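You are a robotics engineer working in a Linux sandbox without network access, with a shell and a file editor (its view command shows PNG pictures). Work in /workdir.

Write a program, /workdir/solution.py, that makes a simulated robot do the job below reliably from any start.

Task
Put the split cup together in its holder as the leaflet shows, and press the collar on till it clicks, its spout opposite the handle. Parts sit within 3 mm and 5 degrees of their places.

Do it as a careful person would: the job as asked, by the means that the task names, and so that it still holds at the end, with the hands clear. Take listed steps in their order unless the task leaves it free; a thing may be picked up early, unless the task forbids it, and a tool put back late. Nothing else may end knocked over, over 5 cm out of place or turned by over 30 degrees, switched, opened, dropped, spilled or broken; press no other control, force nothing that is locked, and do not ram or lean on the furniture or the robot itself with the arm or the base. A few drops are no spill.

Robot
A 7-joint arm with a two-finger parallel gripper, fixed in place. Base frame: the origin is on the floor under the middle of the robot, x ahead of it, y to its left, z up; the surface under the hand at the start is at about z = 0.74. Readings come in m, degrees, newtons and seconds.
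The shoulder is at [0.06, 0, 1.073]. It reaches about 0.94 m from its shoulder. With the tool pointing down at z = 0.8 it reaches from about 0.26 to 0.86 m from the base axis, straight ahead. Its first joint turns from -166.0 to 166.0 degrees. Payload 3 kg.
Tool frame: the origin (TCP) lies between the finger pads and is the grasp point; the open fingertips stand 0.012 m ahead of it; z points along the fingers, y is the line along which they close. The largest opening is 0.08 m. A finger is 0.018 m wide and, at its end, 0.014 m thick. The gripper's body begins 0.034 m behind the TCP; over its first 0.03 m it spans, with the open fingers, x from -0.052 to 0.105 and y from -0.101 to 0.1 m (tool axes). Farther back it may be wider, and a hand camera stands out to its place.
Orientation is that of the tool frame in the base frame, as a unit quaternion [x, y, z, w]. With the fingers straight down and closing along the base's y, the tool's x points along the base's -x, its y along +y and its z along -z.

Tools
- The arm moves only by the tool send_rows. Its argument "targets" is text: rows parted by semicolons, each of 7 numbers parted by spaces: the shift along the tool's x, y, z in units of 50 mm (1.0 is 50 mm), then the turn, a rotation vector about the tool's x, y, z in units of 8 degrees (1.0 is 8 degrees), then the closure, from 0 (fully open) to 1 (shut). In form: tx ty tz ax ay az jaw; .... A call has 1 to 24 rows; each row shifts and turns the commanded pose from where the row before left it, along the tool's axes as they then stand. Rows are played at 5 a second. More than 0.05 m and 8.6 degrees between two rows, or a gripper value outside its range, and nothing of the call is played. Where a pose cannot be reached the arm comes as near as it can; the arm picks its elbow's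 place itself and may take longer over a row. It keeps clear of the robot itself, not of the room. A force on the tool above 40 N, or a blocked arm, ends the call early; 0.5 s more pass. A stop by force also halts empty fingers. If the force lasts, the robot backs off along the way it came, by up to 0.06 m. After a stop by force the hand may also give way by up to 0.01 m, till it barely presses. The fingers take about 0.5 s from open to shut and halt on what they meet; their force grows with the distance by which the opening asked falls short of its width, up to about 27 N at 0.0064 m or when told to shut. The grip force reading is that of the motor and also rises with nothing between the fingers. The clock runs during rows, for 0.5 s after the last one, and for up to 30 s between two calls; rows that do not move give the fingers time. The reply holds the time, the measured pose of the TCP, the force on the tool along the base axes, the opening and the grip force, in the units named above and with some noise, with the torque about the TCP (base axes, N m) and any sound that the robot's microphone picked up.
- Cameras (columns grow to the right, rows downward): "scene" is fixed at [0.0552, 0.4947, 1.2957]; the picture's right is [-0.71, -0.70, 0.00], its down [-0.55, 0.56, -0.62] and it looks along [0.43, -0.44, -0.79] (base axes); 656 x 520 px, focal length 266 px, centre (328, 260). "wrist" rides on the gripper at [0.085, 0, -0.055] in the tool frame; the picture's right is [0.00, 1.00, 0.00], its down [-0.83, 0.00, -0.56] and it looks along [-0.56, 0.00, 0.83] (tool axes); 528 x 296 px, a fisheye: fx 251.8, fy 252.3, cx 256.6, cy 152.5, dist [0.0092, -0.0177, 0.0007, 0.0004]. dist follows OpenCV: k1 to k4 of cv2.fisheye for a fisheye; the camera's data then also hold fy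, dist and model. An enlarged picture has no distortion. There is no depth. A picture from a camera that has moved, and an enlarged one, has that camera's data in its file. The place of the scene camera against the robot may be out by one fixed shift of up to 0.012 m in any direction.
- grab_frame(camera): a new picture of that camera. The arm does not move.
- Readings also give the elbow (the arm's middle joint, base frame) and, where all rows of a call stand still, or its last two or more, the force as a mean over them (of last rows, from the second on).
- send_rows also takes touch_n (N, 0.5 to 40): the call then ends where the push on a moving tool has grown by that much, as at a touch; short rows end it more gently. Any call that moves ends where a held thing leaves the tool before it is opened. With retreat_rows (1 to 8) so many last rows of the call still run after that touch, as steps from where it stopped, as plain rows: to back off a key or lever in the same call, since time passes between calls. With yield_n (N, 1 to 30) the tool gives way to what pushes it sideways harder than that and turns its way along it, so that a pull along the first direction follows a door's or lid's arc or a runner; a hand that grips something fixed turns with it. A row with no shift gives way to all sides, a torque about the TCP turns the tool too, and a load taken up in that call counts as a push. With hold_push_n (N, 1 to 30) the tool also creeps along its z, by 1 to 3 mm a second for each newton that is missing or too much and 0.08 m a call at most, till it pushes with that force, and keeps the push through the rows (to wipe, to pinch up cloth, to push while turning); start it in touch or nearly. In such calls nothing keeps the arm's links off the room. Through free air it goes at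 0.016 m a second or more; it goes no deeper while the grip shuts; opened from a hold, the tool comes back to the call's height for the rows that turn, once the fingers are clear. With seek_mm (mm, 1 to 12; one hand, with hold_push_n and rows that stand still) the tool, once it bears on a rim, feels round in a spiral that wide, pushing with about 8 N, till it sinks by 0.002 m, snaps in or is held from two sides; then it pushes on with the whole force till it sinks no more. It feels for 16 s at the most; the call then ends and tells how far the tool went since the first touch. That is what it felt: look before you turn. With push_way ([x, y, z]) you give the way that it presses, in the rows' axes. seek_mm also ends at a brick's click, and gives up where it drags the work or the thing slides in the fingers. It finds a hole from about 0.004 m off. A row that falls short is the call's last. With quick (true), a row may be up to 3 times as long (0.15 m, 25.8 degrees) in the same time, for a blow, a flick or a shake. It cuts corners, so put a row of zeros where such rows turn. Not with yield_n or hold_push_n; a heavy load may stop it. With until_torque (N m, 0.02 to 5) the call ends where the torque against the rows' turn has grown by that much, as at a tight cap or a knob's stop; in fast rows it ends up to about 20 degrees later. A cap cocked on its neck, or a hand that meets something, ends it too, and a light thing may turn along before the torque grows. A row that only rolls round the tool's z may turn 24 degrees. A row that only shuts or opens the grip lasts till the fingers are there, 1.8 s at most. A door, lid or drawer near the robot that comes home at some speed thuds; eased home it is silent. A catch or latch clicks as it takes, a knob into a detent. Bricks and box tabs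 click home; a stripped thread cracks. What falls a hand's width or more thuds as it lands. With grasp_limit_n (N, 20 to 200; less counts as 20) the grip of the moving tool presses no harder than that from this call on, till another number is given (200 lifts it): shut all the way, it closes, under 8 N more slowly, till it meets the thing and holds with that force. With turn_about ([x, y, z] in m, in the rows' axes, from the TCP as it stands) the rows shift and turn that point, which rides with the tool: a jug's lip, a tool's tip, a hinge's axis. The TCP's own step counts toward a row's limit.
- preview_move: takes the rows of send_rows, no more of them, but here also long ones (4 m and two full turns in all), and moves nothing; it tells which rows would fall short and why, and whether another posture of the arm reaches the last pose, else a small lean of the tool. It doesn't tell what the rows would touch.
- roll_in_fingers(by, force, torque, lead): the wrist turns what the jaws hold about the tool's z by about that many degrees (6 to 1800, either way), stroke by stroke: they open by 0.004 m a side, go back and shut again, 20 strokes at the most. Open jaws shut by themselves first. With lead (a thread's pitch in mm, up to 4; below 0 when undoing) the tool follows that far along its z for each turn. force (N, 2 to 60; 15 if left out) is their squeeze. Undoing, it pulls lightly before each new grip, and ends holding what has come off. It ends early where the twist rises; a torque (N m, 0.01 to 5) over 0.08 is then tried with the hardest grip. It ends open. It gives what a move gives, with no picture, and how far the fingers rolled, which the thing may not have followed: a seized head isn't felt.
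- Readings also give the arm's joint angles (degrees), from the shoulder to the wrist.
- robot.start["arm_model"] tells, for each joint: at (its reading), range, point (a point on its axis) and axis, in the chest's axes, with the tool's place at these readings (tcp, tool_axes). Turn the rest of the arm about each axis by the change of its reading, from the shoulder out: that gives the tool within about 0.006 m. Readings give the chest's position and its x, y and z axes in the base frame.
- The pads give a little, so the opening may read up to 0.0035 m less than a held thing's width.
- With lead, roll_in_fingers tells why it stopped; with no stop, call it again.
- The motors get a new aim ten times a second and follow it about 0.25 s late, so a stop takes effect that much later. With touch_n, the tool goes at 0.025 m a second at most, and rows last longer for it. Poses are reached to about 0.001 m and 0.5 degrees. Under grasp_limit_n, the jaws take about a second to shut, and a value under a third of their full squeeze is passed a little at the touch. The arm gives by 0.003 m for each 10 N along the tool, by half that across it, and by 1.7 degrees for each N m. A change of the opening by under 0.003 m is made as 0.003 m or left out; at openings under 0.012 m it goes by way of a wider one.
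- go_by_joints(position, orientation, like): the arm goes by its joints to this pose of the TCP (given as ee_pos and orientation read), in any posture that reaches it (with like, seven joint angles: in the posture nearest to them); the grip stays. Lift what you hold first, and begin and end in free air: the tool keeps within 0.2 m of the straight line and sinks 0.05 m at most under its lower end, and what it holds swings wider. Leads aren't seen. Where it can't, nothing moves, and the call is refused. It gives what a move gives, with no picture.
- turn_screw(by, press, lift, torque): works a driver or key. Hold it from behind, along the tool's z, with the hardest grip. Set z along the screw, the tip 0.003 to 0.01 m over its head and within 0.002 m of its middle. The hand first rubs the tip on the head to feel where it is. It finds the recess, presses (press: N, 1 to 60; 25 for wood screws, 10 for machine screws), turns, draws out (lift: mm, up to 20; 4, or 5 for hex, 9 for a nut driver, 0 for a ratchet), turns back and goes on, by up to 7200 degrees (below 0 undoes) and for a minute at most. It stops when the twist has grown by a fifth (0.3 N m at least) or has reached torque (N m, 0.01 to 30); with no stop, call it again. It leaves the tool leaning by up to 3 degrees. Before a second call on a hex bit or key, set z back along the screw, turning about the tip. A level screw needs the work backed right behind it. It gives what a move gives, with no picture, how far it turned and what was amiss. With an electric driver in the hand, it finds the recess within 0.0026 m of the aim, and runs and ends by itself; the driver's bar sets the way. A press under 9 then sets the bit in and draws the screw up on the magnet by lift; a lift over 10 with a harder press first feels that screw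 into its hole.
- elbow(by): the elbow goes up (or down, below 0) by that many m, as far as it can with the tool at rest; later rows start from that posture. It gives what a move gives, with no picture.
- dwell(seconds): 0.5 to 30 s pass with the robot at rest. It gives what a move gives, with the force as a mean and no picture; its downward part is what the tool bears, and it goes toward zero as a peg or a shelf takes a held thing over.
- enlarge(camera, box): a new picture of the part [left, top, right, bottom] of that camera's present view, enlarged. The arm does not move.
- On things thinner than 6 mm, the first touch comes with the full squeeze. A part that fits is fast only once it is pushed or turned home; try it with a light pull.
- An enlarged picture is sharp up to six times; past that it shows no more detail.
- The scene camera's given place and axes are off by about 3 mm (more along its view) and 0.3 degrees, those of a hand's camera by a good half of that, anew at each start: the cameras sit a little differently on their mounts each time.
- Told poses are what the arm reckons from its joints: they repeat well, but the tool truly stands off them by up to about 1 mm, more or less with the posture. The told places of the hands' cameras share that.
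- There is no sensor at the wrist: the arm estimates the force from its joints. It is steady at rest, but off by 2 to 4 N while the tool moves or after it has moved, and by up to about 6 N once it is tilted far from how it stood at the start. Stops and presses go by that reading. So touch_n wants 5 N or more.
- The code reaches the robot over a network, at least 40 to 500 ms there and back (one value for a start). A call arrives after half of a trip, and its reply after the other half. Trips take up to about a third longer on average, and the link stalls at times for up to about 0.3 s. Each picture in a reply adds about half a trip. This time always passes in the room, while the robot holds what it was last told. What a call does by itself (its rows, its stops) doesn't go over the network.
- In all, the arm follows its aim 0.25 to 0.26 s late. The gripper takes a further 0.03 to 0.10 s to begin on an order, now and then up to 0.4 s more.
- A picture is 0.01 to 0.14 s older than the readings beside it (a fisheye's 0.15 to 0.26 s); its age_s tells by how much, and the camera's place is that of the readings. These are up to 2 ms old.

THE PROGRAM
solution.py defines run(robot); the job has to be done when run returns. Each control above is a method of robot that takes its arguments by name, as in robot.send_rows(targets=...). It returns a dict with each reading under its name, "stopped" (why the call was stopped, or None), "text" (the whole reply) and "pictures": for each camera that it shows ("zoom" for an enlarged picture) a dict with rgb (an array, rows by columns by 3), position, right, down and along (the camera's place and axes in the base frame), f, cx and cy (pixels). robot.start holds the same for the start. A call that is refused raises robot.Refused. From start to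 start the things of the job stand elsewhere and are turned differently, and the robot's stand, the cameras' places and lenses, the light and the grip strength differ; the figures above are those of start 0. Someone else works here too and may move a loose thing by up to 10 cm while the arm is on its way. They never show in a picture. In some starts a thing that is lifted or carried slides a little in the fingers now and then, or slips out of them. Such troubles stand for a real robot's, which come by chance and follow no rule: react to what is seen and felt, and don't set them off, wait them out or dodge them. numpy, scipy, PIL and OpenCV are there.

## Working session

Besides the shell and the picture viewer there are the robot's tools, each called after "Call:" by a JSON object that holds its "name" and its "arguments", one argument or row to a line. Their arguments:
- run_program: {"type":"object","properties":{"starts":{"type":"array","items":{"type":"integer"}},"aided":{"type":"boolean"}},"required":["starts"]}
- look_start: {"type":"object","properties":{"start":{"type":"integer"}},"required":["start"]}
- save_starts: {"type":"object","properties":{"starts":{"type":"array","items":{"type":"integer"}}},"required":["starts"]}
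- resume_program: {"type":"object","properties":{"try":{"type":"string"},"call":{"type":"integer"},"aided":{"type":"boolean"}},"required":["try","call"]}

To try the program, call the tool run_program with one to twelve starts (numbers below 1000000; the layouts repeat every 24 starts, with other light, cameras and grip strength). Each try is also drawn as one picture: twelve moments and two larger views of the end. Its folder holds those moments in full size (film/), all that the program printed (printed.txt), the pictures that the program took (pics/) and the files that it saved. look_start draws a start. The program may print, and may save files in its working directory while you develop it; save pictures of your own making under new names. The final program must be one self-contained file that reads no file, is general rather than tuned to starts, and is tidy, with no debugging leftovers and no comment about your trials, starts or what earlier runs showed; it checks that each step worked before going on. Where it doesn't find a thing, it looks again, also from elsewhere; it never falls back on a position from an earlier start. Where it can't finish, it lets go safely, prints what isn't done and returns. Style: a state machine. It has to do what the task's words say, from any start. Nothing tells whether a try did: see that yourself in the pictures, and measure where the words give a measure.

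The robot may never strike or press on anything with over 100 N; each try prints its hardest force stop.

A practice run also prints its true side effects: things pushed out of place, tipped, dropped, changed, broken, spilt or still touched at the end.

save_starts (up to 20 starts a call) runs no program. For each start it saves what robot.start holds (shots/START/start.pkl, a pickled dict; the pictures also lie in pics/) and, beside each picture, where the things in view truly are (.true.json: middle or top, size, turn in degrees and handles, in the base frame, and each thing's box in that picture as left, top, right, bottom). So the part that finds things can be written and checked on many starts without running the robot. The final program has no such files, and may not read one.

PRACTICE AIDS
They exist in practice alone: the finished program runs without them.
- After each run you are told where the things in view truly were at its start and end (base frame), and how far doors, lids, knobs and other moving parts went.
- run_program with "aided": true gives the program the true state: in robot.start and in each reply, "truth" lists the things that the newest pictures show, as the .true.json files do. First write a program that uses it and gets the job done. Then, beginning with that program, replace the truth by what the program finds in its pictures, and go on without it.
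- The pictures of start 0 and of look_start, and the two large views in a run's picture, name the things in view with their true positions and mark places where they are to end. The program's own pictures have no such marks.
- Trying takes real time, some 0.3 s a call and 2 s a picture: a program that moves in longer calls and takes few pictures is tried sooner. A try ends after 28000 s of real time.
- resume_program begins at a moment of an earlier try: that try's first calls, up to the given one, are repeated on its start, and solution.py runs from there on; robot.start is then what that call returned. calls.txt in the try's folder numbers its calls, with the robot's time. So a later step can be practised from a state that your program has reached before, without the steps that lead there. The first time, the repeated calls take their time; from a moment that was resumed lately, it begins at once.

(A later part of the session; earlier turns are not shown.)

```bash
cd /workdir; wc -l src/*.py; cat src/f_job.py
```

```text
  143 src/a_geometry.py
  198 src/b_view.py
  128 src/c_find.py
  157 src/d_arm.py
  147 src/e_parts.py
  384 src/f_job.py
 1157 total


# ---------------------------------------------------------------- choosing and measuring a hold

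HOVER_Z = RIM_Z + 0.05
CARRY_GAP = 35 * MM
TOUCH_N = 10
LEAST_SUPPORT = 0.45
GRIP_ERRORS = [np.array([x, 0, 0]) * MM for x in (-7, -3, 3, 7)]
SLIDES = [np.array([0, 0, z]) * MM for z in (2, 8, 14, 20, 26)]


def clearance(tool, opening, points):
    """How far the hand stays from points; below 0 it meets them."""
    gap = opening / 2 / MM
    hand = [((-10, -gap - 15, -99), (10, gap + 15, 12)), ((-10, -gap - 32, -99), (10, gap + 32, -12)),
            ((-52, -101, -99), (35, 101, -34)), ((35, -25, -99), (105, 25, -34))]
    local = place(inverse(tool), points) / MM
    return min(np.maximum(low - local, local - high).max(1).min() for low, high in hand) * MM


@dataclass
class Plan:
    """How a part is to be taken: where it stands, and the grip on it."""
    stand: np.ndarray
    grip: np.ndarray

    @property
    def tool(self):
        return within_reach(self.stand @ self.grip)


# ---------------------------------------------------------------- the job

class Job:
    """The state machine. Each state is a method that does one step, checks it and returns the next state."""
    MOST_VISITS = 16
    LOOKOUTS = [(0, 0), (0, 0.17), (0, -0.17), (-0.15, 0), (0, 0.33), (0, -0.33)]
    # Azimuth, distance from the shoulder's axis, height and yaw: off the mast, over the shoulder and to the front.
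    WAY_ROUND_MAST = [(130, 0.53, 1.1, 20), (150, 0.5, 1.2, 90), (170, 0.42, 1.28, 130), (175, 0.25, 1.32, 140),
                      (175, 0.08, 1.32, 130), (60, 0.15, 1.32, 80), (70, 0.45, 1.1, 70)]
    NUDGES = [(0, 0), (0, 0), (1, 0), (-1, 0), (0, 1), (0, -1), (2, 1), (-2, -1), (2, -1), (-2, 1), (0, 2), (0, -2)]

    def __init__(self, robot):
        self.arm = Arm(robot)
        self.todo = parts_in_order()
        self.hints = self.places_to_look(robot.start)
        self.cup = self.sighting = self.plan = self.hold = None
        self.home = False       # whether the part in hand has been felt or heard to reach its seat
        self.visits, self.failed_grips, self.false_sightings = Counter(), [], []

    @property
    def part(self):
        return self.todo[0]

    def run(self):
        state = self.get_ready
        while state:
            self.visits[state] += 1
            try:
                state = state() if self.visits[state] <= self.MOST_VISITS else self.give_up()
            except (Mishap, self.arm.robot.Refused):
                state = self.recover

    # -------- the cup

    @staticmethod
    def places_to_look(start):
        """Where the first pictures show the cup, then places all round the robot's front."""
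        spots = [spot_cup(View(picture, white_of(picture))) for picture in start["pictures"].values()]
        ahead = azimuth(np.array(start["ee_pos"]))
        arc = [SHOULDER + 0.62 * heading(np.clip(ahead + by, -105, 105)) for by in (0, 35, -35, 70, -70)]
        return [spot for spot in spots if spot is not None] + arc

    def overlook(self, spot, beyond=0.0, left=0.0):
        """Takes the camera high above a spot of the table, or a little off it."""
        spot = spot + beyond * heading(azimuth(spot)) + left * heading(azimuth(spot) + 90)
        self.arm.travel(at_height(downward(spot - 0.14 * heading(azimuth(spot)), azimuth(spot)), TABLE_Z + 0.28))

    def view_cup(self, yaw, back=0.0):
        """A close picture of the cup and of the place of its handle, looking along a yaw."""
        middle = self.cup[:3, 3]
        self.arm.travel(downward(middle + 0.085 * UP - 0.02 * heading(azimuth(middle)) - back * heading(yaw), yaw))
        solids = [*CUP_BODY, place(Handle.seat, np.vstack(HANDLE_SHAPE))] if back else CUP_BODY
        return self.arm.look(solids, self.cup, 0.022)

    def get_ready(self):
        """Frees the arm if it begins behind the mast of its stand."""
        def station(side, distance, z, yaw):
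            return at_height(downward(SHOULDER + distance * heading(side), yaw), z)

        if abs(azimuth(self.arm.tool[:3, 3])) < 90 or self.arm.can_go(station(40, 0.45, 1.05, 40)):
            return self.survey
        for waypoint in self.WAY_ROUND_MAST:
            with suppress(Mishap):
                self.arm.go(station(*waypoint))
        return self.get_ready

    def survey(self):
        if not self.hints:
            return self.give_up
        self.overlook(self.hints.pop(0))
        self.arm.raise_elbow()
        spot = spot_cup(self.arm.look())
        if spot is not None:
            self.overlook(spot)
            self.arm.white = white_of(self.arm.picture())
            spot = spot_cup(self.arm.look())
        if spot is None:
            return self.survey
        self.cup = pose(spot)
        return self.gauge

    def gauge(self):
        """Measures the rim from three sides, which gives the cup's place and the camera's in the hand."""
        arm, views, turns, rims = self.arm, [], [], []
        for by in (0, -90, 90):
            views.append(self.view_cup(azimuth(self.cup[:3, 3]) + by))
            rim, support = fit_rim(views[-1], fit_rim(views[-1], self.cup, 14, 3)[0], 4, 3)
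            if support < 0.6:
                return self.survey
            self.cup = at_height(pose(rim[:3, 3]), RIM_Z)
            turns.append(arm.tool[:3, :3])
            rims.append(rim[:3, 3] - RIM_Z * UP)
        unknowns = np.vstack([np.c_[np.eye(3)[:, :2], -rotation] for rotation in turns])
        x, y, *offset = np.linalg.lstsq(unknowns, np.concatenate(rims), rcond=None)[0]
        if length(unknowns @ [x, y, *offset] - np.concatenate(rims)) > 3 * MM:
            return self.survey
        arm.mount = arm.mount + offset
        for view, rotation in zip(views, turns):
            view.origin = view.origin + rotation @ offset
        self.cup = pose((x, y, RIM_Z), turn(z=spot_slot(views, (x, y, RIM_Z))))
        return self.inspect

    def remeasure_cup(self, view):
        """The cup has a little play in its holder. Keeps what is known of it where it doesn't show well."""
        rim, support = fit_rim(view, self.cup, 2, 0.3)
        if support > 0.7:
            self.cup = pose((*rim[:2, 3], RIM_Z), self.cup[:3, :3])

    def inspect(self):
        """Looks into the cup and turns to the first part that isn't in its seat."""
        view = self.view_cup(bearing(-self.cup[:3, 0]), back=0.025)
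        if Collar().seating(view, self.cup) == MISSING:
            self.remeasure_cup(view)
            bare = Handle().seating(view, self.cup) == MISSING
            turned, support = fit_slot(view if bare else view.without(HANDLE_SHAPE, self.cup @ Handle.seat), self.cup, 5)
            self.cup = turned if support > 0.65 else self.cup
        while self.todo:
            seating = self.part.seating(view, self.cup)
            if seating == MISSING:
                self.home = False
                return self.find
            if seating == ENTERED and not self.home:
                return self.press if isinstance(self.part, Collar) else self.push_home
            self.todo.pop(0)
            self.home, self.visits, self.failed_grips, self.false_sightings = False, Counter(), [], []
        return self.finish

    # -------- taking a part

    def sight_part(self, view, expected=None):
        """Looks for the part outside the cup, and apart from other things of its colour."""
        view = view.without(CUP_BODY, self.cup)
        if isinstance(self.part, Collar):
            view = view.without(HANDLE_SHAPE, self.cup @ Handle.seat)
        if isinstance(self.part, Handle):
            collar = Collar().sight(view)
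            if collar and collar.score > 0.6:
                view = view.without(COLLAR_SHAPE, collar.pose)
        return self.part.sight(view, expected)

    def find(self):
        for beyond, left in self.LOOKOUTS:
            self.overlook(self.cup[:3, 3], beyond, left)
            view = self.arm.look()
            for false in self.false_sightings[:-1]:
                view = view.without(false.rest.shape, false.pose)
            self.sighting = self.sight_part(view)
            if self.sighting and self.sighting.score > 0.4:
                return self.approach
        return self.give_up

    def obstacles(self):
        """Points along the top edges of what stands in the hand's way."""
        side = np.linspace(-68, 68, 15)
        holder = [(x, y, -50) for a in side for b in (-68, 68) for x, y in ((a, b), (b, a))]
        points = [*CUP_RIM, *SLOT_BLOCK, np.array(holder) * MM]
        if isinstance(self.part, Collar):
            points.append(place(Handle.seat, np.vstack(HANDLE_SHAPE)))
        return place(self.cup, np.vstack(points))

    def best_plan(self):
        """The grip that the arm reaches, here and at the cup, with the most room for the hand."""
        part, obstacles = self.part, self.obstacles()

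        def cost(plan):
            take, put = plan.stand @ plan.grip, self.cup @ part.seat @ plan.grip
            strain = sum(awkwardness(tool) / 5 + max(0.01 - spare_reach(tool), 0) * 100 - spare_reach(tool)
                         for tool in (take, put))
            squeeze = max(0.012 - clearance(plan.tool, part.opening, obstacles), 0) * 400
            failures = sum(length(change_between(take, tool)) < 6 for tool in self.failed_grips)
            return strain + squeeze + 2 * failures + length(change_between(take, self.arm.tool)) / 1000

        plans = [(Plan(spun(self.sighting.pose, yaw), grip), drawback)
                 for grip, drawback in part.grips for yaw in part.alike]
        return min(plans, key=lambda plan: cost(plan[0]) + plan[1])[0]

    def approach(self):
        """Hovers over the part and looks closely, till it is where the hand expects it."""
        arm, last = self.arm, self.sighting
        hover = at_height(self.best_plan().tool, HOVER_Z)
        arm.opening = self.part.opening
        arm.travel(hover)
        self.sighting = self.sight_part(arm.look(self.part.shape, last.pose, 0.025), last.middle)
        if not self.sighting or self.sighting.score < 0.6:
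            self.false_sightings.append(last)
            return self.find
        self.plan = self.best_plan()
        miss = change_between(hover, at_height(self.plan.tool, HOVER_Z))
        return self.grasp if length(miss[:3]) < 12 and length(miss[3:]) < 12 else self.approach

    def holding(self):
        return -3 * MM < self.arm.width - self.part.thickness < 2 * MM and self.arm.width > 0.8 * MM

    def let_go(self):
        """Opens the fingers and draws them back."""
        self.hold = None
        self.arm.set_opening(self.part.opening)
        self.arm.go(advanced(self.arm.aim, -0.03))
        self.arm.rise(HOVER_Z)

    def grasp(self):
        arm, part, tool = self.arm, self.part, self.plan.tool
        arm.go(advanced(tool, tool[2, 3] - HOVER_Z + 0.01))
        arm.go(tool, step=0.005, touch=TOUCH_N)
        if arm.tool[2, 3] < tool[2, 3] + 2.5 * MM:
            arm.set_opening(0)
            self.hold = squeezed(inverse(arm.tool) @ self.plan.stand, self.plan.grip)
            if self.holding() and self.measure_hold(part.grip_spread, part.grip_spread, GRIP_ERRORS) > 0.25:
                self.hold = squeezed(self.hold, self.plan.grip)
                return self.lift
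        self.failed_grips.append(self.plan.stand @ self.plan.grip)
        self.let_go()
        return self.find

    def measure_hold(self, spread, wider_spread, shifts):
        """Measures the part in the fingers, where it may be off by one of the shifts. Tells how well it showed."""
        arm, part = self.arm, self.part
        corners = np.vstack(part.shape)
        view = arm.look([corners, corners - 0.025 * UP], arm.tool @ self.hold, 0.006)
        found, support = fit([view], part.held_shape, part.colour, arm.tool @ self.hold, spread, 2.5)
        guesses = [arm.tool @ shifted(self.hold, shift) for shift in shifts]
        elsewhere = best_fit(view, part.held_shape, part.colour, guesses, wider_spread)
        if elsewhere[1] > support + 0.08:
            found, support = elsewhere
        if support > LEAST_SUPPORT:
            self.hold = part.settled(inverse(arm.tool) @ found, self.plan.grip)
        return support

    def measure_slide(self):
        return self.measure_hold(self.part.held_spread, self.part.slid_spread, SLIDES) > LEAST_SUPPORT

    def carry_height(self):
        """The tool's height at which the held part is clear of the cup and of the other parts."""
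        lowest = place(self.arm.tool @ self.hold, np.vstack(self.part.shape))[:, 2].min()
        return self.arm.tool[2, 3] + RIM_Z + CARRY_GAP - lowest

    def lift(self):
        self.arm.go(advanced(self.arm.aim, -0.025), step=0.008)
        self.arm.rise(self.carry_height())
        self.measure_slide()
        if not self.holding():
            return self.recover
        return self.align if self.part.overlap(self.hold) > self.part.least_overlap else self.put_back

    def put_back(self):
        """Sets a part that is badly held down where it stood, to take it anew."""
        tool = within_reach(self.plan.stand @ inverse(self.hold), self.plan.stand[:3, 3])
        self.arm.rise(self.carry_height())
        self.arm.go(at_height(advanced(tool, -0.03), self.carry_height()))
        self.arm.go(advanced(tool, -0.03), step=0.01, touch=TOUCH_N)
        self.arm.go(advanced(tool, 1 * MM), step=0.004, touch=TOUCH_N, pressing=True)
        self.let_go()
        return self.find

    # -------- fitting it

    def entry(self):
        """The tool's pose at which the held part just enters, the point that does, and how far to go on."""
        part, jams = self.part, self.visits[self.insert] - 1
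        nudge = np.array(self.NUDGES[jams % len(self.NUDGES)] if jams > 0 else (0, 0)) * 0.7 * MM
        entry = self.cup @ shifted(part.seat, np.r_[nudge, part.travel])
        upright, mouth, depth = entry @ inverse(self.hold), place(entry, part.mouth), part.deepest(self.hold)
        if spare_reach(advanced(upright, depth)) < 0.004:
            depth = min(depth, part.least_depth + 5 * MM)
        return within_reach(upright, mouth, depth), mouth, depth

    def align(self):
        """Carries the part over its seat and measures both once more."""
        arm, part = self.arm, self.part
        arm.rise(self.carry_height())
        above = self.entry()[0]
        arm.go(advanced(above, -CARRY_GAP - (RIM_Z - (above @ self.hold)[2, 3])))
        if not (self.measure_slide() and self.holding()):
            return self.put_back if self.holding() else self.recover
        self.remeasure_cup(arm.look(CUP_RIM, self.cup).without(part.shape, arm.tool @ self.hold))
        return self.insert

    def insert(self):
        """Leads the part in, and lets go only once it has sunk far enough to stay."""
        arm, part = self.arm, self.part
        tool, mouth, depth = self.entry()
        arm.go(advanced(tool, -CARRY_GAP))
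        for attempt in range(5):
            if attempt:
                arm.go(advanced(tool, -6 * MM))
            if arm.go(advanced(tool, -2.5 * MM), step=0.004, touch=TOUCH_N):
                break
            miss = (place(arm.tool @ self.hold, part.mouth) - mouth) @ tool[:3, :2]
            if length(miss) < part.play:
                break
        arm.go(advanced(tool, depth), step=0.003, touch=TOUCH_N, pressing=True)
        sunk = (place(arm.tool @ self.hold, part.mouth) - mouth) @ tool[:3, 2]
        if sunk < part.least_depth:
            arm.go(advanced(tool, -0.02), step=0.01)
            return self.align
        self.home = isinstance(part, Handle) and sunk > part.travel - 1.5 * MM
        self.let_go()
        return self.inspect

    def push_home(self):
        """Pushes a part that stands proud down with shut fingers."""
        arm, seat = self.arm, self.cup @ self.part.seat
        top = place(seat, self.part.height * UP)
        tool = within_reach(downward(top + FINGERTIP * UP, bearing(-seat[:3, 0])), top)
        arm.opening = 0
        arm.travel(shifted(tool, 0.065 * UP))
        arm.go(shifted(tool, -8 * MM * UP), step=0.004, touch=12, pressing=True)
        self.home = isinstance(self.part, Handle) and arm.tool[2, 3] < tool[2, 3] + 2 * MM
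        arm.rise(RIM_Z + 0.08)
        return self.inspect

    def press(self):
        """Presses on the collar's ledge, with one finger on either side, a little harder each time till it clicks."""
        arm, ledge = self.arm, place(self.cup @ Collar.seat, 11.5 * MM * UP)
        yaw = azimuth(ledge) + 45 * ((self.visits[self.press] - 1) % 4)
        tool = within_reach(downward(ledge + FINGERTIP * UP, yaw), ledge)
        arm.opening = 71 * MM
        arm.travel(shifted(tool, 0.05 * UP))
        arm.go(shifted(tool, 0.02 * UP))
        arm.go(shifted(tool, -8 * MM * UP), step=0.003, touch=6, pressing=True)
        for stroke in (7, 2, 2, 2, 2):
            if "snap" not in arm.heard:
                arm.go(shifted(arm.aim, -stroke * MM * UP), step=0.002, pressing=True)
        self.home = "snap" in arm.heard
        arm.rise(RIM_Z + 0.08)
        return self.inspect

    # -------- ends and mishaps

    def recover(self):
        """After a blocked move or a slip: backs off, and finds out how things stand."""
        self.arm.rise(RIM_Z + 0.08)
        if self.hold is not None and self.holding():
            return self.align
        self.hold = None
        return self.survey if self.cup is None else self.inspect

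    def finish(self):
        self.arm.rise(RIM_Z + 0.15)
        print("Done: the dividers and the handle are in their seats, and the collar has clicked.")

    def give_up(self):
        with suppress(Mishap, self.arm.robot.Refused):
            if self.hold is not None:
                self.put_back()
        with suppress(Mishap, self.arm.robot.Refused):
            self.arm.rise(RIM_Z + 0.15)
        print("Not done:", ", ".join(part.name for part in self.todo))


def run(robot):
    Job(robot).run()
```

```bash
cd /workdir; cat src/a_geometry.py src/b_view.py src/c_find.py
```

```text
"""Put the split cup together: five dividers, the handle, and the collar pressed on till it clicks.

Parts are found by fitting their outlines to pictures of the wrist camera. A state machine (Job)
takes each part through finding, grasping, checking the hold, fitting and checking the result.
Lengths are in metres and angles in degrees; part drawings are written in millimetres.
"""
import copy
import itertools
from collections import Counter
from contextlib import suppress
from dataclasses import dataclass, replace

import cv2
import numpy as np
from scipy.ndimage import map_coordinates
from scipy.spatial.transform import Rotation

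MM = 0.001
UP = np.array([0.0, 0.0, 1.0])


# ---------------------------------------------------------------- poses (4 x 4 matrices)

def pose(position=(0, 0, 0), rotation=np.eye(3)):
    matrix = np.eye(4)
    matrix[:3, :3], matrix[:3, 3] = rotation, position
    return matrix


def turn(x=0.0, y=0.0, z=0.0):
    """The rotation matrix of a rotation vector."""
    return Rotation.from_rotvec([x, y, z], degrees=True).as_matrix()


def rotation_vector(rotation):
    return Rotation.from_matrix(rotation).as_rotvec(degrees=True)


def inverse(frame):
    return np.linalg.inv(frame)


def place(frame, points):
    """Points given in a frame, in the frame's parent."""
    return np.asarray(points) @ frame[:3, :3].T + frame[:3, 3]


def shifted(frame, by):
    return pose(frame[:3, 3] + by, frame[:3, :3])


def spun(frame, yaw):
    """A frame turned about its own z."""
    return frame @ pose(rotation=turn(z=yaw))


def turned_about(frame, rotation, pivot):
    return pose(pivot + rotation @ (frame[:3, 3] - pivot), rotation @ frame[:3, :3])


def moved(frame, change):
    """A frame shifted (mm) and turned along and about its own axes."""
    return frame @ pose(change[:3] * MM, turn(*change[3:]))


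def change_between(before, after):
    step = inverse(before) @ after
    return np.r_[step[:3, 3] / MM, Rotation.from_matrix(step[:3, :3]).as_rotvec(degrees=True)]


def heading(yaw):
    return np.array([np.cos(np.radians(yaw)), np.sin(np.radians(yaw)), 0.0])


def bearing(vector):
    return float(np.degrees(np.arctan2(vector[1], vector[0])))


def wrap(angle, middle=0.0, period=360.0):
    return (angle - middle + period / 2) % period - period / 2 + middle


def length(vector):
    return float(np.linalg.norm(vector))


def angle_between(a, b):
    return float(np.degrees(np.arctan2(length(np.cross(a, b)), np.dot(a, b))))


# ---------------------------------------------------------------- shapes (lists of convex solids)

def box(xs, ys, zs, bevel=0.0):
    """The corners of a box, its edges cut back by a bevel."""
    corners = np.array(list(itertools.product(xs, ys, zs)), float)
    if bevel:
        inward = np.sign(corners.mean(0) - corners) * bevel
        corners = np.vstack([corners + inward * keep for keep in 1 - np.eye(3)])
    return corners * MM


def ring(radii, zs, first=0.0, last=360.0, step=7.5):
    """A ring, or an arc of one, as a row of wedges."""
    angles = np.radians(np.linspace(first, last, round((last - first) / step) + 1))
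    return [np.array([(r * np.cos(a), r * np.sin(a), z) for a in pair for r in radii for z in zs]) * MM
            for pair in zip(angles, angles[1:])]


def both_sides(solid):
    return [solid, solid * (1, -1, 1)]


def prism(outline, zs):
    return np.array([(x, y, z) for x, y in outline for z in zs]) * MM


def divider_shape(size):
    """A plate whose two lower corners are cut off."""
    half = size / 2
    return [np.vstack([box((-half, half), (-1.5, 1.5), (3, 58)), box((3 - half, half - 3), (-1.5, 1.5), (0,))])]


# A part's frame lies in the middle of its foot; x runs the way that the cup's x does when it is fitted.
HANDLE_SHAPE = [box((-23, -19.5), (-8, 8), (0, 32), 0.45), box((-20.5, -10.5), (-3.9, 3.9), (2, 32), 0.4),
                box((-12, 22.5), (-6.8, 6.8), (21.3, 32), 1.15), box((13, 22.5), (-6.8, 6.8), (0.3, 30), 1.15)]
COLLAR_SHAPE = (ring((53.75, 56.75), (0, 23.7), -157.5, 157.5) + ring((53.75, 56.75), (0, 11.5), 157.5, 202.5)
                + ring((46, 55), (7.9, 11.5)) + [box((55, 64), (-11.4, 11.4), (0, 11.5), 0.5)]
                + both_sides(prism([(-50.3, 21.2), (-51.7, 23.6), (-71, 8.2), (-72.4, 10.6)], (8, 23.7)))
                + [prism([(-50.3, 21.2), (-50.3, -21.2), (-71.9, 9), (-71.9, -9)], (9, 11.5))])

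# The cup's frame lies in the middle of its rim, x toward the handle's slot.
CUP_BODY = [np.vstack(ring((53,), (-50, 0)))]
CUP_RIM = [np.vstack(pair) for pair in zip(ring((50, 52.2), (0,), step=5), ring((53.15,), (-1,), step=5))]
SLOT_BLOCK = [box((52, 61), (-11.5, 11.5), (-44.5, -8.5))]
SLOT_FACES = (both_sides(box((53.5, 61), (8.55, 11.5), (-8.5,))) + both_sides(box((58.25, 61), (4.55, 8.55), (-8.5,)))
              + both_sides(box((61,), (4.55, 11.5), (-44.5, -8.5))) + [box((61,), (-11.5, 11.5), (-44.5, -41.5))])


def finger_shape(opening):
    """Both fingers, in the tool's frame."""
    gap = opening / 2 / MM
    link = np.array([(x, gap + y, z) for x in (-10, 10) for y, z in ((8, -8), (15, -8), (17, -34), (32, -34))])
    return both_sides(box((-9, 9), (gap, gap + 14), (-9, 10))) + both_sides(link * MM)


# ---------------------------------------------------------------- pictures

# Colours as (hue, its tolerance, least saturation, most saturation), with the white put right.
PURPLE, RED = (275, 45, 0.22, 2), (12, 12, 0.62, 2)
YELLOW, TEAL = (50, 14, 0.58, 2), (172, 28, 0.18, 2)
BROWN, GREY = (24, 6, 0.35, 0.65), (0, 360, -1, 0.16)


class View:
    """A picture and its camera, with the colour cast (white) taken out."""

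    def __init__(self, picture, white, origin=None):
        self.rgb = cv2.GaussianBlur((picture["rgb"] / white).astype(np.float32), (0, 0), 0.7)
        self.hsv = cv2.cvtColor(self.rgb / 255, cv2.COLOR_RGB2HSV)
        self.size = self.rgb.shape[:2]
        self.hidden = np.zeros(self.size, bool)
        self.origin = np.asarray(picture["position"] if origin is None else origin, float)
        self.axes = np.array([picture["right"], picture["down"], picture["along"]], float)
        self.focal = np.array([picture["f"], picture.get("fy", picture["f"])], float)
        self.centre = np.array([picture["cx"], picture["cy"]], float) - 0.5
        self.fisheye = picture["dist"] if picture.get("model") == "fisheye" else None
        self.maps = {}

    def likeness(self, colour):
        """How much each pixel has this colour, from 0 to 1."""
        if colour not in self.maps:
            hue, tolerance, least, most = colour
            h, s, v = np.moveaxis(self.hsv, -1, 0)
            margins = [(tolerance - abs(wrap(h - hue))) / 4, (s - least) / 0.08, (most - s) / 0.08, (v - 0.07) / 0.04]
            self.maps[colour] = np.clip(np.min(margins, 0) + 0.5, 0, 1)
        return self.maps[colour]

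    def radius(self, angle):
        """How far from the centre, in focal lengths, a ray at this angle to the axis falls."""
        if self.fisheye is None:
            return np.tan(np.minimum(angle, 1.5))
        return angle * np.polyval([*self.fisheye[::-1], 1.0], angle ** 2)

    def project(self, points):
        local = (np.asarray(points) - self.origin) @ self.axes.T
        aside = np.linalg.norm(local[..., :2], axis=-1, keepdims=True) + 1e-12
        angle = np.minimum(np.arctan2(aside, local[..., 2:]), 1.6)
        return self.centre + self.focal * self.radius(angle) * local[..., :2] / aside

    def on_level(self, pixel, z):
        """The point at height z that a pixel shows, or None if it looks past that level."""
        aside = (np.asarray(pixel, float) - self.centre) / self.focal + 1e-9
        angles = np.linspace(0, 1.45, 600)
        angle = np.interp(length(aside), self.radius(angles), angles)
        ray = np.r_[np.sin(angle) * aside / length(aside), np.cos(angle)] @ self.axes
        return self.origin + ray * (z - self.origin[2]) / ray[2] if ray[2] < -0.2 else None

    def scale(self, point):
        """Pixels to the metre at a point."""
        return self.focal[0] / length(point - self.origin)

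    def shows(self, pixels):
        within = ((pixels >= 2) & (pixels <= np.array(self.size[::-1]) - 3)).all(-1)
        return within & (sample(self.hidden.view(np.uint8), pixels) < 0.5)

    def draw(self, solids, frame):
        """The mask that solids cover, and the hull of each as (corner numbers, pixels)."""
        mask, hulls = np.zeros(self.size, np.uint8), []
        pixels = self.project(place(frame, np.vstack(solids))).astype(np.float32)
        for corners in np.split(pixels, np.cumsum([len(solid) for solid in solids])[:-1]):
            order = cv2.convexHull(corners, returnPoints=False)[:, 0]
            cv2.fillConvexPoly(mask, np.rint(corners[order] * 16).astype(np.int32), 1, shift=4)
            hulls.append((order, corners[order]))
        return mask, hulls

    def without(self, solids, frame):
        """The same view with what these solids cover left out of all measuring."""
        view = copy.copy(self)
        view.hidden = self.hidden | (grown(self.draw(solids, frame)[0], 4) > 0)
        return view

    def share(self, colour, mask):
        """How much of a mask has this colour."""
        return float(self.likeness(colour)[mask > 0].mean()) if mask.any() else 0.0

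    def outline(self, solids, frame):
        """Points on the visible outline of solids, in their own frame, and its outward normals."""
        mask, hulls = self.draw(solids, frame)
        ends = np.vstack([np.stack([solid[order], solid[np.roll(order, -1)]], 1)
                          for solid, (order, _) in zip(solids, hulls)])
        runs = np.vstack([np.roll(corners, -1, 0) - corners for _, corners in hulls])
        spans = np.linalg.norm(runs, axis=1) + 1e-9
        counts = np.clip(np.rint(spans / 3), 0, 60).astype(int)
        edge = np.repeat(np.arange(len(counts)), counts)
        share = (np.arange(len(edge)) - np.repeat(np.cumsum(counts) - counts, counts) + 0.5) / counts[edge]
        points = ends[edge, 0] + share[:, None] * (ends[edge, 1] - ends[edge, 0])
        normals = (runs[:, ::-1] * (1, -1) / spans[:, None])[edge]
        pixels = self.project(place(frame, points))
        keep = self.shows(pixels) & (sample(mask, pixels + 2.2 * normals) < 0.3)
        return points[keep], normals[keep]

    def edges(self, pixels, normals, colour, reach):
        """Where along each normal the thing ends, and how clearly. With no colour: where it gets darker."""
        steps = np.arange(-reach - 3, reach + 4)
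        line = pixels[:, None] + steps[:, None] * normals[:, None]
        rgb = sample(self.rgb, line)
        slope = np.linalg.norm(rgb[:, 2:] - rgb[:, :-2], axis=-1)
        if colour is None:
            level = np.log(rgb.sum(-1) + 30)
            drop = (level[:, 2:-4] - level[:, 4:-2]) * 6
        else:
            level = sample(self.likeness(colour), line)
            drop = np.maximum(level[:, :-6], level[:, 1:-5]) - np.minimum(level[:, 5:-1], level[:, 6:])
        peak = (slope[:, 2:-2] >= slope[:, 1:-3]) & (slope[:, 2:-2] >= slope[:, 3:-1])
        clear = np.clip(drop, 0, 1) * peak * slope[:, 2:-2] / (slope[:, 2:-2] + 12) * self.shows(line[:, 3:-3])
        best = np.argmax(clear * np.exp(-0.5 * (steps[3:-3] / reach) ** 2), 1)
        rows = np.arange(len(best))
        before, at, after = (slope[rows, best + k] for k in (1, 2, 3))
        between = np.clip((after - before) / (2 * np.maximum(2 * at - before - after, 1e-6)), -0.5, 0.5)
        return steps[3:-3][best] + between, clear[rows, best]


def sample(image, pixels):
    """Values of a picture at pixels given as (..., 2), between the pixels' centres too."""
    if image.ndim == 3:
        return np.stack([sample(image[..., channel], pixels) for channel in range(3)], -1)
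    return map_coordinates(image, [pixels[..., 1], pixels[..., 0]], np.float32, order=1, mode="nearest")


def grown(mask, by):
    return cv2.dilate(mask, cv2.getStructuringElement(cv2.MORPH_ELLIPSE, (2 * by + 1, 2 * by + 1)))


def white_of(picture):
    """The colour cast of a picture, from its bright and nearly grey pixels."""
    rgb = cv2.blur(picture["rgb"].astype(np.float32), (5, 5)).reshape(-1, 3)
    rgb = rgb[(rgb.min(1) > 80) & (rgb.max(1) < 250)]
    white = np.ones(3)
    for limit in (0.26, 0.18, 0.12):
        even = rgb / white
        pale = rgb[even.min(1) > (1 - limit) * even.max(1)]
        if len(pale) > 200:
            white = np.median(pale / pale.mean(1, keepdims=True), 0)
    return white


# ---------------------------------------------------------------- fitting shapes to pictures

def fit(views, solids, colour, guess, spread, reach=4.0):
    """Moves a guessed pose till the solids' outline lies on edges of the pictures.

    The spread tells how far the guess may be off along (mm) and about its own axes, the reach how
    far (mm) to look for edges at first. Gives the pose and the share of the outline that was found.
    """
    change, spread, support = np.zeros(6), np.asarray(spread, float), 0.0
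    for stage in (1, 1, 0.6, 0.35, 0.2, 0):
        frame, marks = moved(guess, change), []
        for view in views:
            points, normals = view.outline(solids, frame)
            pixels = view.project(place(frame, points))
            span = int(np.clip(reach * MM * stage * view.scale(frame[:3, 3]), 3, 40))
            offsets, clear = view.edges(pixels, normals, colour, span)
            # A long straight edge counts for little more than a short one.
            shares = 1 / ((normals @ normals.T > 0.97).sum(1) + 8)
            marks.append((view, points, normals, (pixels * normals).sum(1) + offsets, clear, shares, 0 * shares + span))
        targets, clear, shares, spans = (np.concatenate([mark[k] for mark in marks]) for k in (3, 4, 5, 6))
        if len(targets) < 12:
            return guess, 0.0

        def misses(trial):
            return targets - np.concatenate([(view.project(place(moved(guess, trial), points)) * normals).sum(1)
                                             for view, points, normals, *_ in marks])

        miss = misses(change)
        slopes = np.stack([(miss - misses(change + 0.05 * axis)) / 0.05 for axis in np.eye(6)], 1)
        step = np.zeros(6)
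        for softness in (1, 0.6, 0.35, 0.35):
            weights = 25 * shares * clear / (1 + ((miss - slopes @ step) / (softness * spans)) ** 2) ** 2
            weighted = slopes.T * weights
            step = np.linalg.solve(weighted @ slopes + np.diag(spread ** -2), weighted @ miss - change / spread ** 2)
        change += step
        support = float(np.average((clear > 0.15) & (abs(miss - slopes @ step) < 1.5), weights=shares))
    return moved(guess, change), support


def best_fit(view, solids, colour, guesses, spread, reach=3.0):
    """The best of the fits that begin at several guesses."""
    return max((fit([view], solids, colour, guess, spread, reach) for guess in guesses), key=lambda trial: trial[1])


def stencil(view, solids, frame):
    """Weights that add up to 1 over the solids and to -1 over a band around them."""
    mask = view.draw(solids, frame)[0]
    band = grown(mask, int(np.clip(3 * MM * view.scale(frame[:3, 3]), 2, 12))) - mask
    mask, band = mask * ~view.hidden, band * ~view.hidden
    return (mask / max(mask.sum(), 1) - band / max(band.sum(), 1)).astype(np.float32)


def agreement(view, solids, colour, frame):
    """1 where the colour fills the solids' outline and no more, 0 where it has nothing to do with it."""
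    return float((stencil(view, solids, frame) * view.likeness(colour)).sum())


# ---------------------------------------------------------------- finding the cup

TABLE_Z = 0.74
RIM_Z = TABLE_Z + 0.068
HOLDER_Z = TABLE_Z + 0.018


def spot_cup(view):
    """The middle of a grey disc of the cup's size in a brown holder, or None."""
    cell = 0.004
    xs, ys = np.meshgrid(np.arange(-0.9, 1.0, cell), np.arange(-0.95, 0.95, cell))
    radii = np.hypot(*np.meshgrid(*[np.arange(-18, 19) * cell] * 2))
    disc, band = radii < 0.050, (radii > 0.057) & (radii < 0.067)

    def mean_over(area, colour, z):
        pixels = view.project(np.dstack([xs, ys, np.full_like(xs, z)]))
        level = sample(view.likeness(colour), pixels) * view.shows(pixels)
        return cv2.filter2D(level, -1, area / area.sum())

    rim = mean_over(disc, GREY, RIM_Z) - mean_over(band, GREY, RIM_Z)
    score = rim * np.minimum(mean_over(band, BROWN, HOLDER_Z) / 0.3, 1)
    best = np.unravel_index(np.argmax(score), score.shape)
    return np.array([xs[best], ys[best], RIM_Z]) if score[best] > 0.3 else None


def fit_rim(view, cup, reach=4.0, rise=1.0):
    """The cup's pose with its place measured anew, and how much of the rim bears that out."""
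    return fit([view], CUP_RIM, None, cup, (reach, reach, rise, 0.1, 0.1, 0.01), reach)


def spot_slot(views, middle):
    """The cup's yaw, roughly: the side on which something grey stands out from its body."""
    clear = [(view, grown(view.draw(CUP_BODY, pose(middle))[0], 3) == 0) for view in views]

    def greyness(yaw):
        masks = [(view, free & (view.draw(SLOT_BLOCK, pose(middle, turn(z=yaw)))[0] > 0)) for view, free in clear]
        return sum((view.likeness(GREY)[mask] - 0.6).sum() for view, mask in masks)

    return max(range(0, 360, 3), key=greyness)


def fit_slot(view, cup, doubt):
    """The cup's pose with its yaw measured on the handle's slot, and how much of the slot bears that out."""
    guesses = [spun(cup, yaw) for yaw in range(-doubt, doubt + 1)]
    turned, support = best_fit(view, SLOT_FACES, None, guesses, (0.1, 0.05, 0.1, 0.01, 0.01, 2), 1.0)
    return pose(cup[:3, 3], turn(z=bearing(turned[:3, 0]))), support


# ---------------------------------------------------------------- finding loose parts

@dataclass
class Rest:
    """A way for a part to stand: what shows of it, how it is turned, and the height it stands on."""
    name: str
    shape: list
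    rotation: np.ndarray
    level: float
    yaws: range = range(0, 360, 10)
    spread: tuple = (5, 5, 0.6, 0.3, 0.3, 8)

    def at(self, spot, yaw):
        """The part's pose when the middle of what shows of it lies over a spot."""
        rotation = turn(z=yaw) @ self.rotation
        corners = np.vstack(self.shape) @ rotation.T
        middle = rotation @ middle_of(self.shape)
        return pose([spot[0] - middle[0], spot[1] - middle[1], self.level - corners[:, 2].min()], rotation)


@dataclass
class Sighting:
    rest: Rest
    pose: np.ndarray
    score: float

    @property
    def middle(self):
        return place(self.pose, middle_of(self.rest.shape))


def middle_of(solids):
    corners = np.vstack(solids)
    return (corners.min(0) + corners.max(0)) / 2


def patches(view, colour, least_area):
    """The middles (pixels) of the patches of a colour that aren't printed on white paper."""
    coloured = np.uint8((view.likeness(colour) > 0.5) & ~view.hidden)
    count, labels, stats, middles = cv2.connectedComponentsWithStats(coloured)
    for label in range(1, count):
        spot = view.on_level(middles[label], TABLE_Z + 0.02)
        if spot is None or stats[label, cv2.CC_STAT_AREA] < least_area * view.scale(spot) ** 2:
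            continue
        mask = np.uint8(labels == label)
        around = (grown(mask, 6) > grown(mask, 3)) & ~view.hidden
        if view.share(GREY, around) < 0.6:
            yield middles[label]


def match(view, colour, rest, pixel):
    """Poses near a pixel in which a part fits the colour there, the best first."""
    height = place(rest.at((0, 0), 0), middle_of(rest.shape))[2]
    spot = view.on_level(pixel, height)
    if spot is None:
        return []
    slack = int(0.035 * view.scale(spot))
    level = np.pad(view.likeness(colour), slack)
    found = []
    for yaw in rest.yaws:
        weights = stencil(view, rest.shape, rest.at(spot, yaw))
        left, top, wide, high = cv2.boundingRect(np.uint8(weights != 0))
        if not wide:
            continue
        scores = cv2.matchTemplate(level[top:top + high + 2 * slack, left:left + wide + 2 * slack],
                                   weights[top:top + high, left:left + wide], cv2.TM_CCORR)
        _, score, _, where = cv2.minMaxLoc(scores)
        there = view.on_level(pixel + np.array(where) - slack, height)
        if there is not None:
            found.append(Sighting(rest, rest.at(there, yaw), score))
    return sorted(found, key=lambda sighting: -sighting.score)


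def refined(view, colour, sighting):
    """A sighting fitted to a picture, scored by its colour and its outline alike."""
    rest = sighting.rest
    frame, support = fit([view], rest.shape, colour, sighting.pose, rest.spread)
    return Sighting(rest, frame, (support + agreement(view, rest.shape, colour, frame)) / 2)
```

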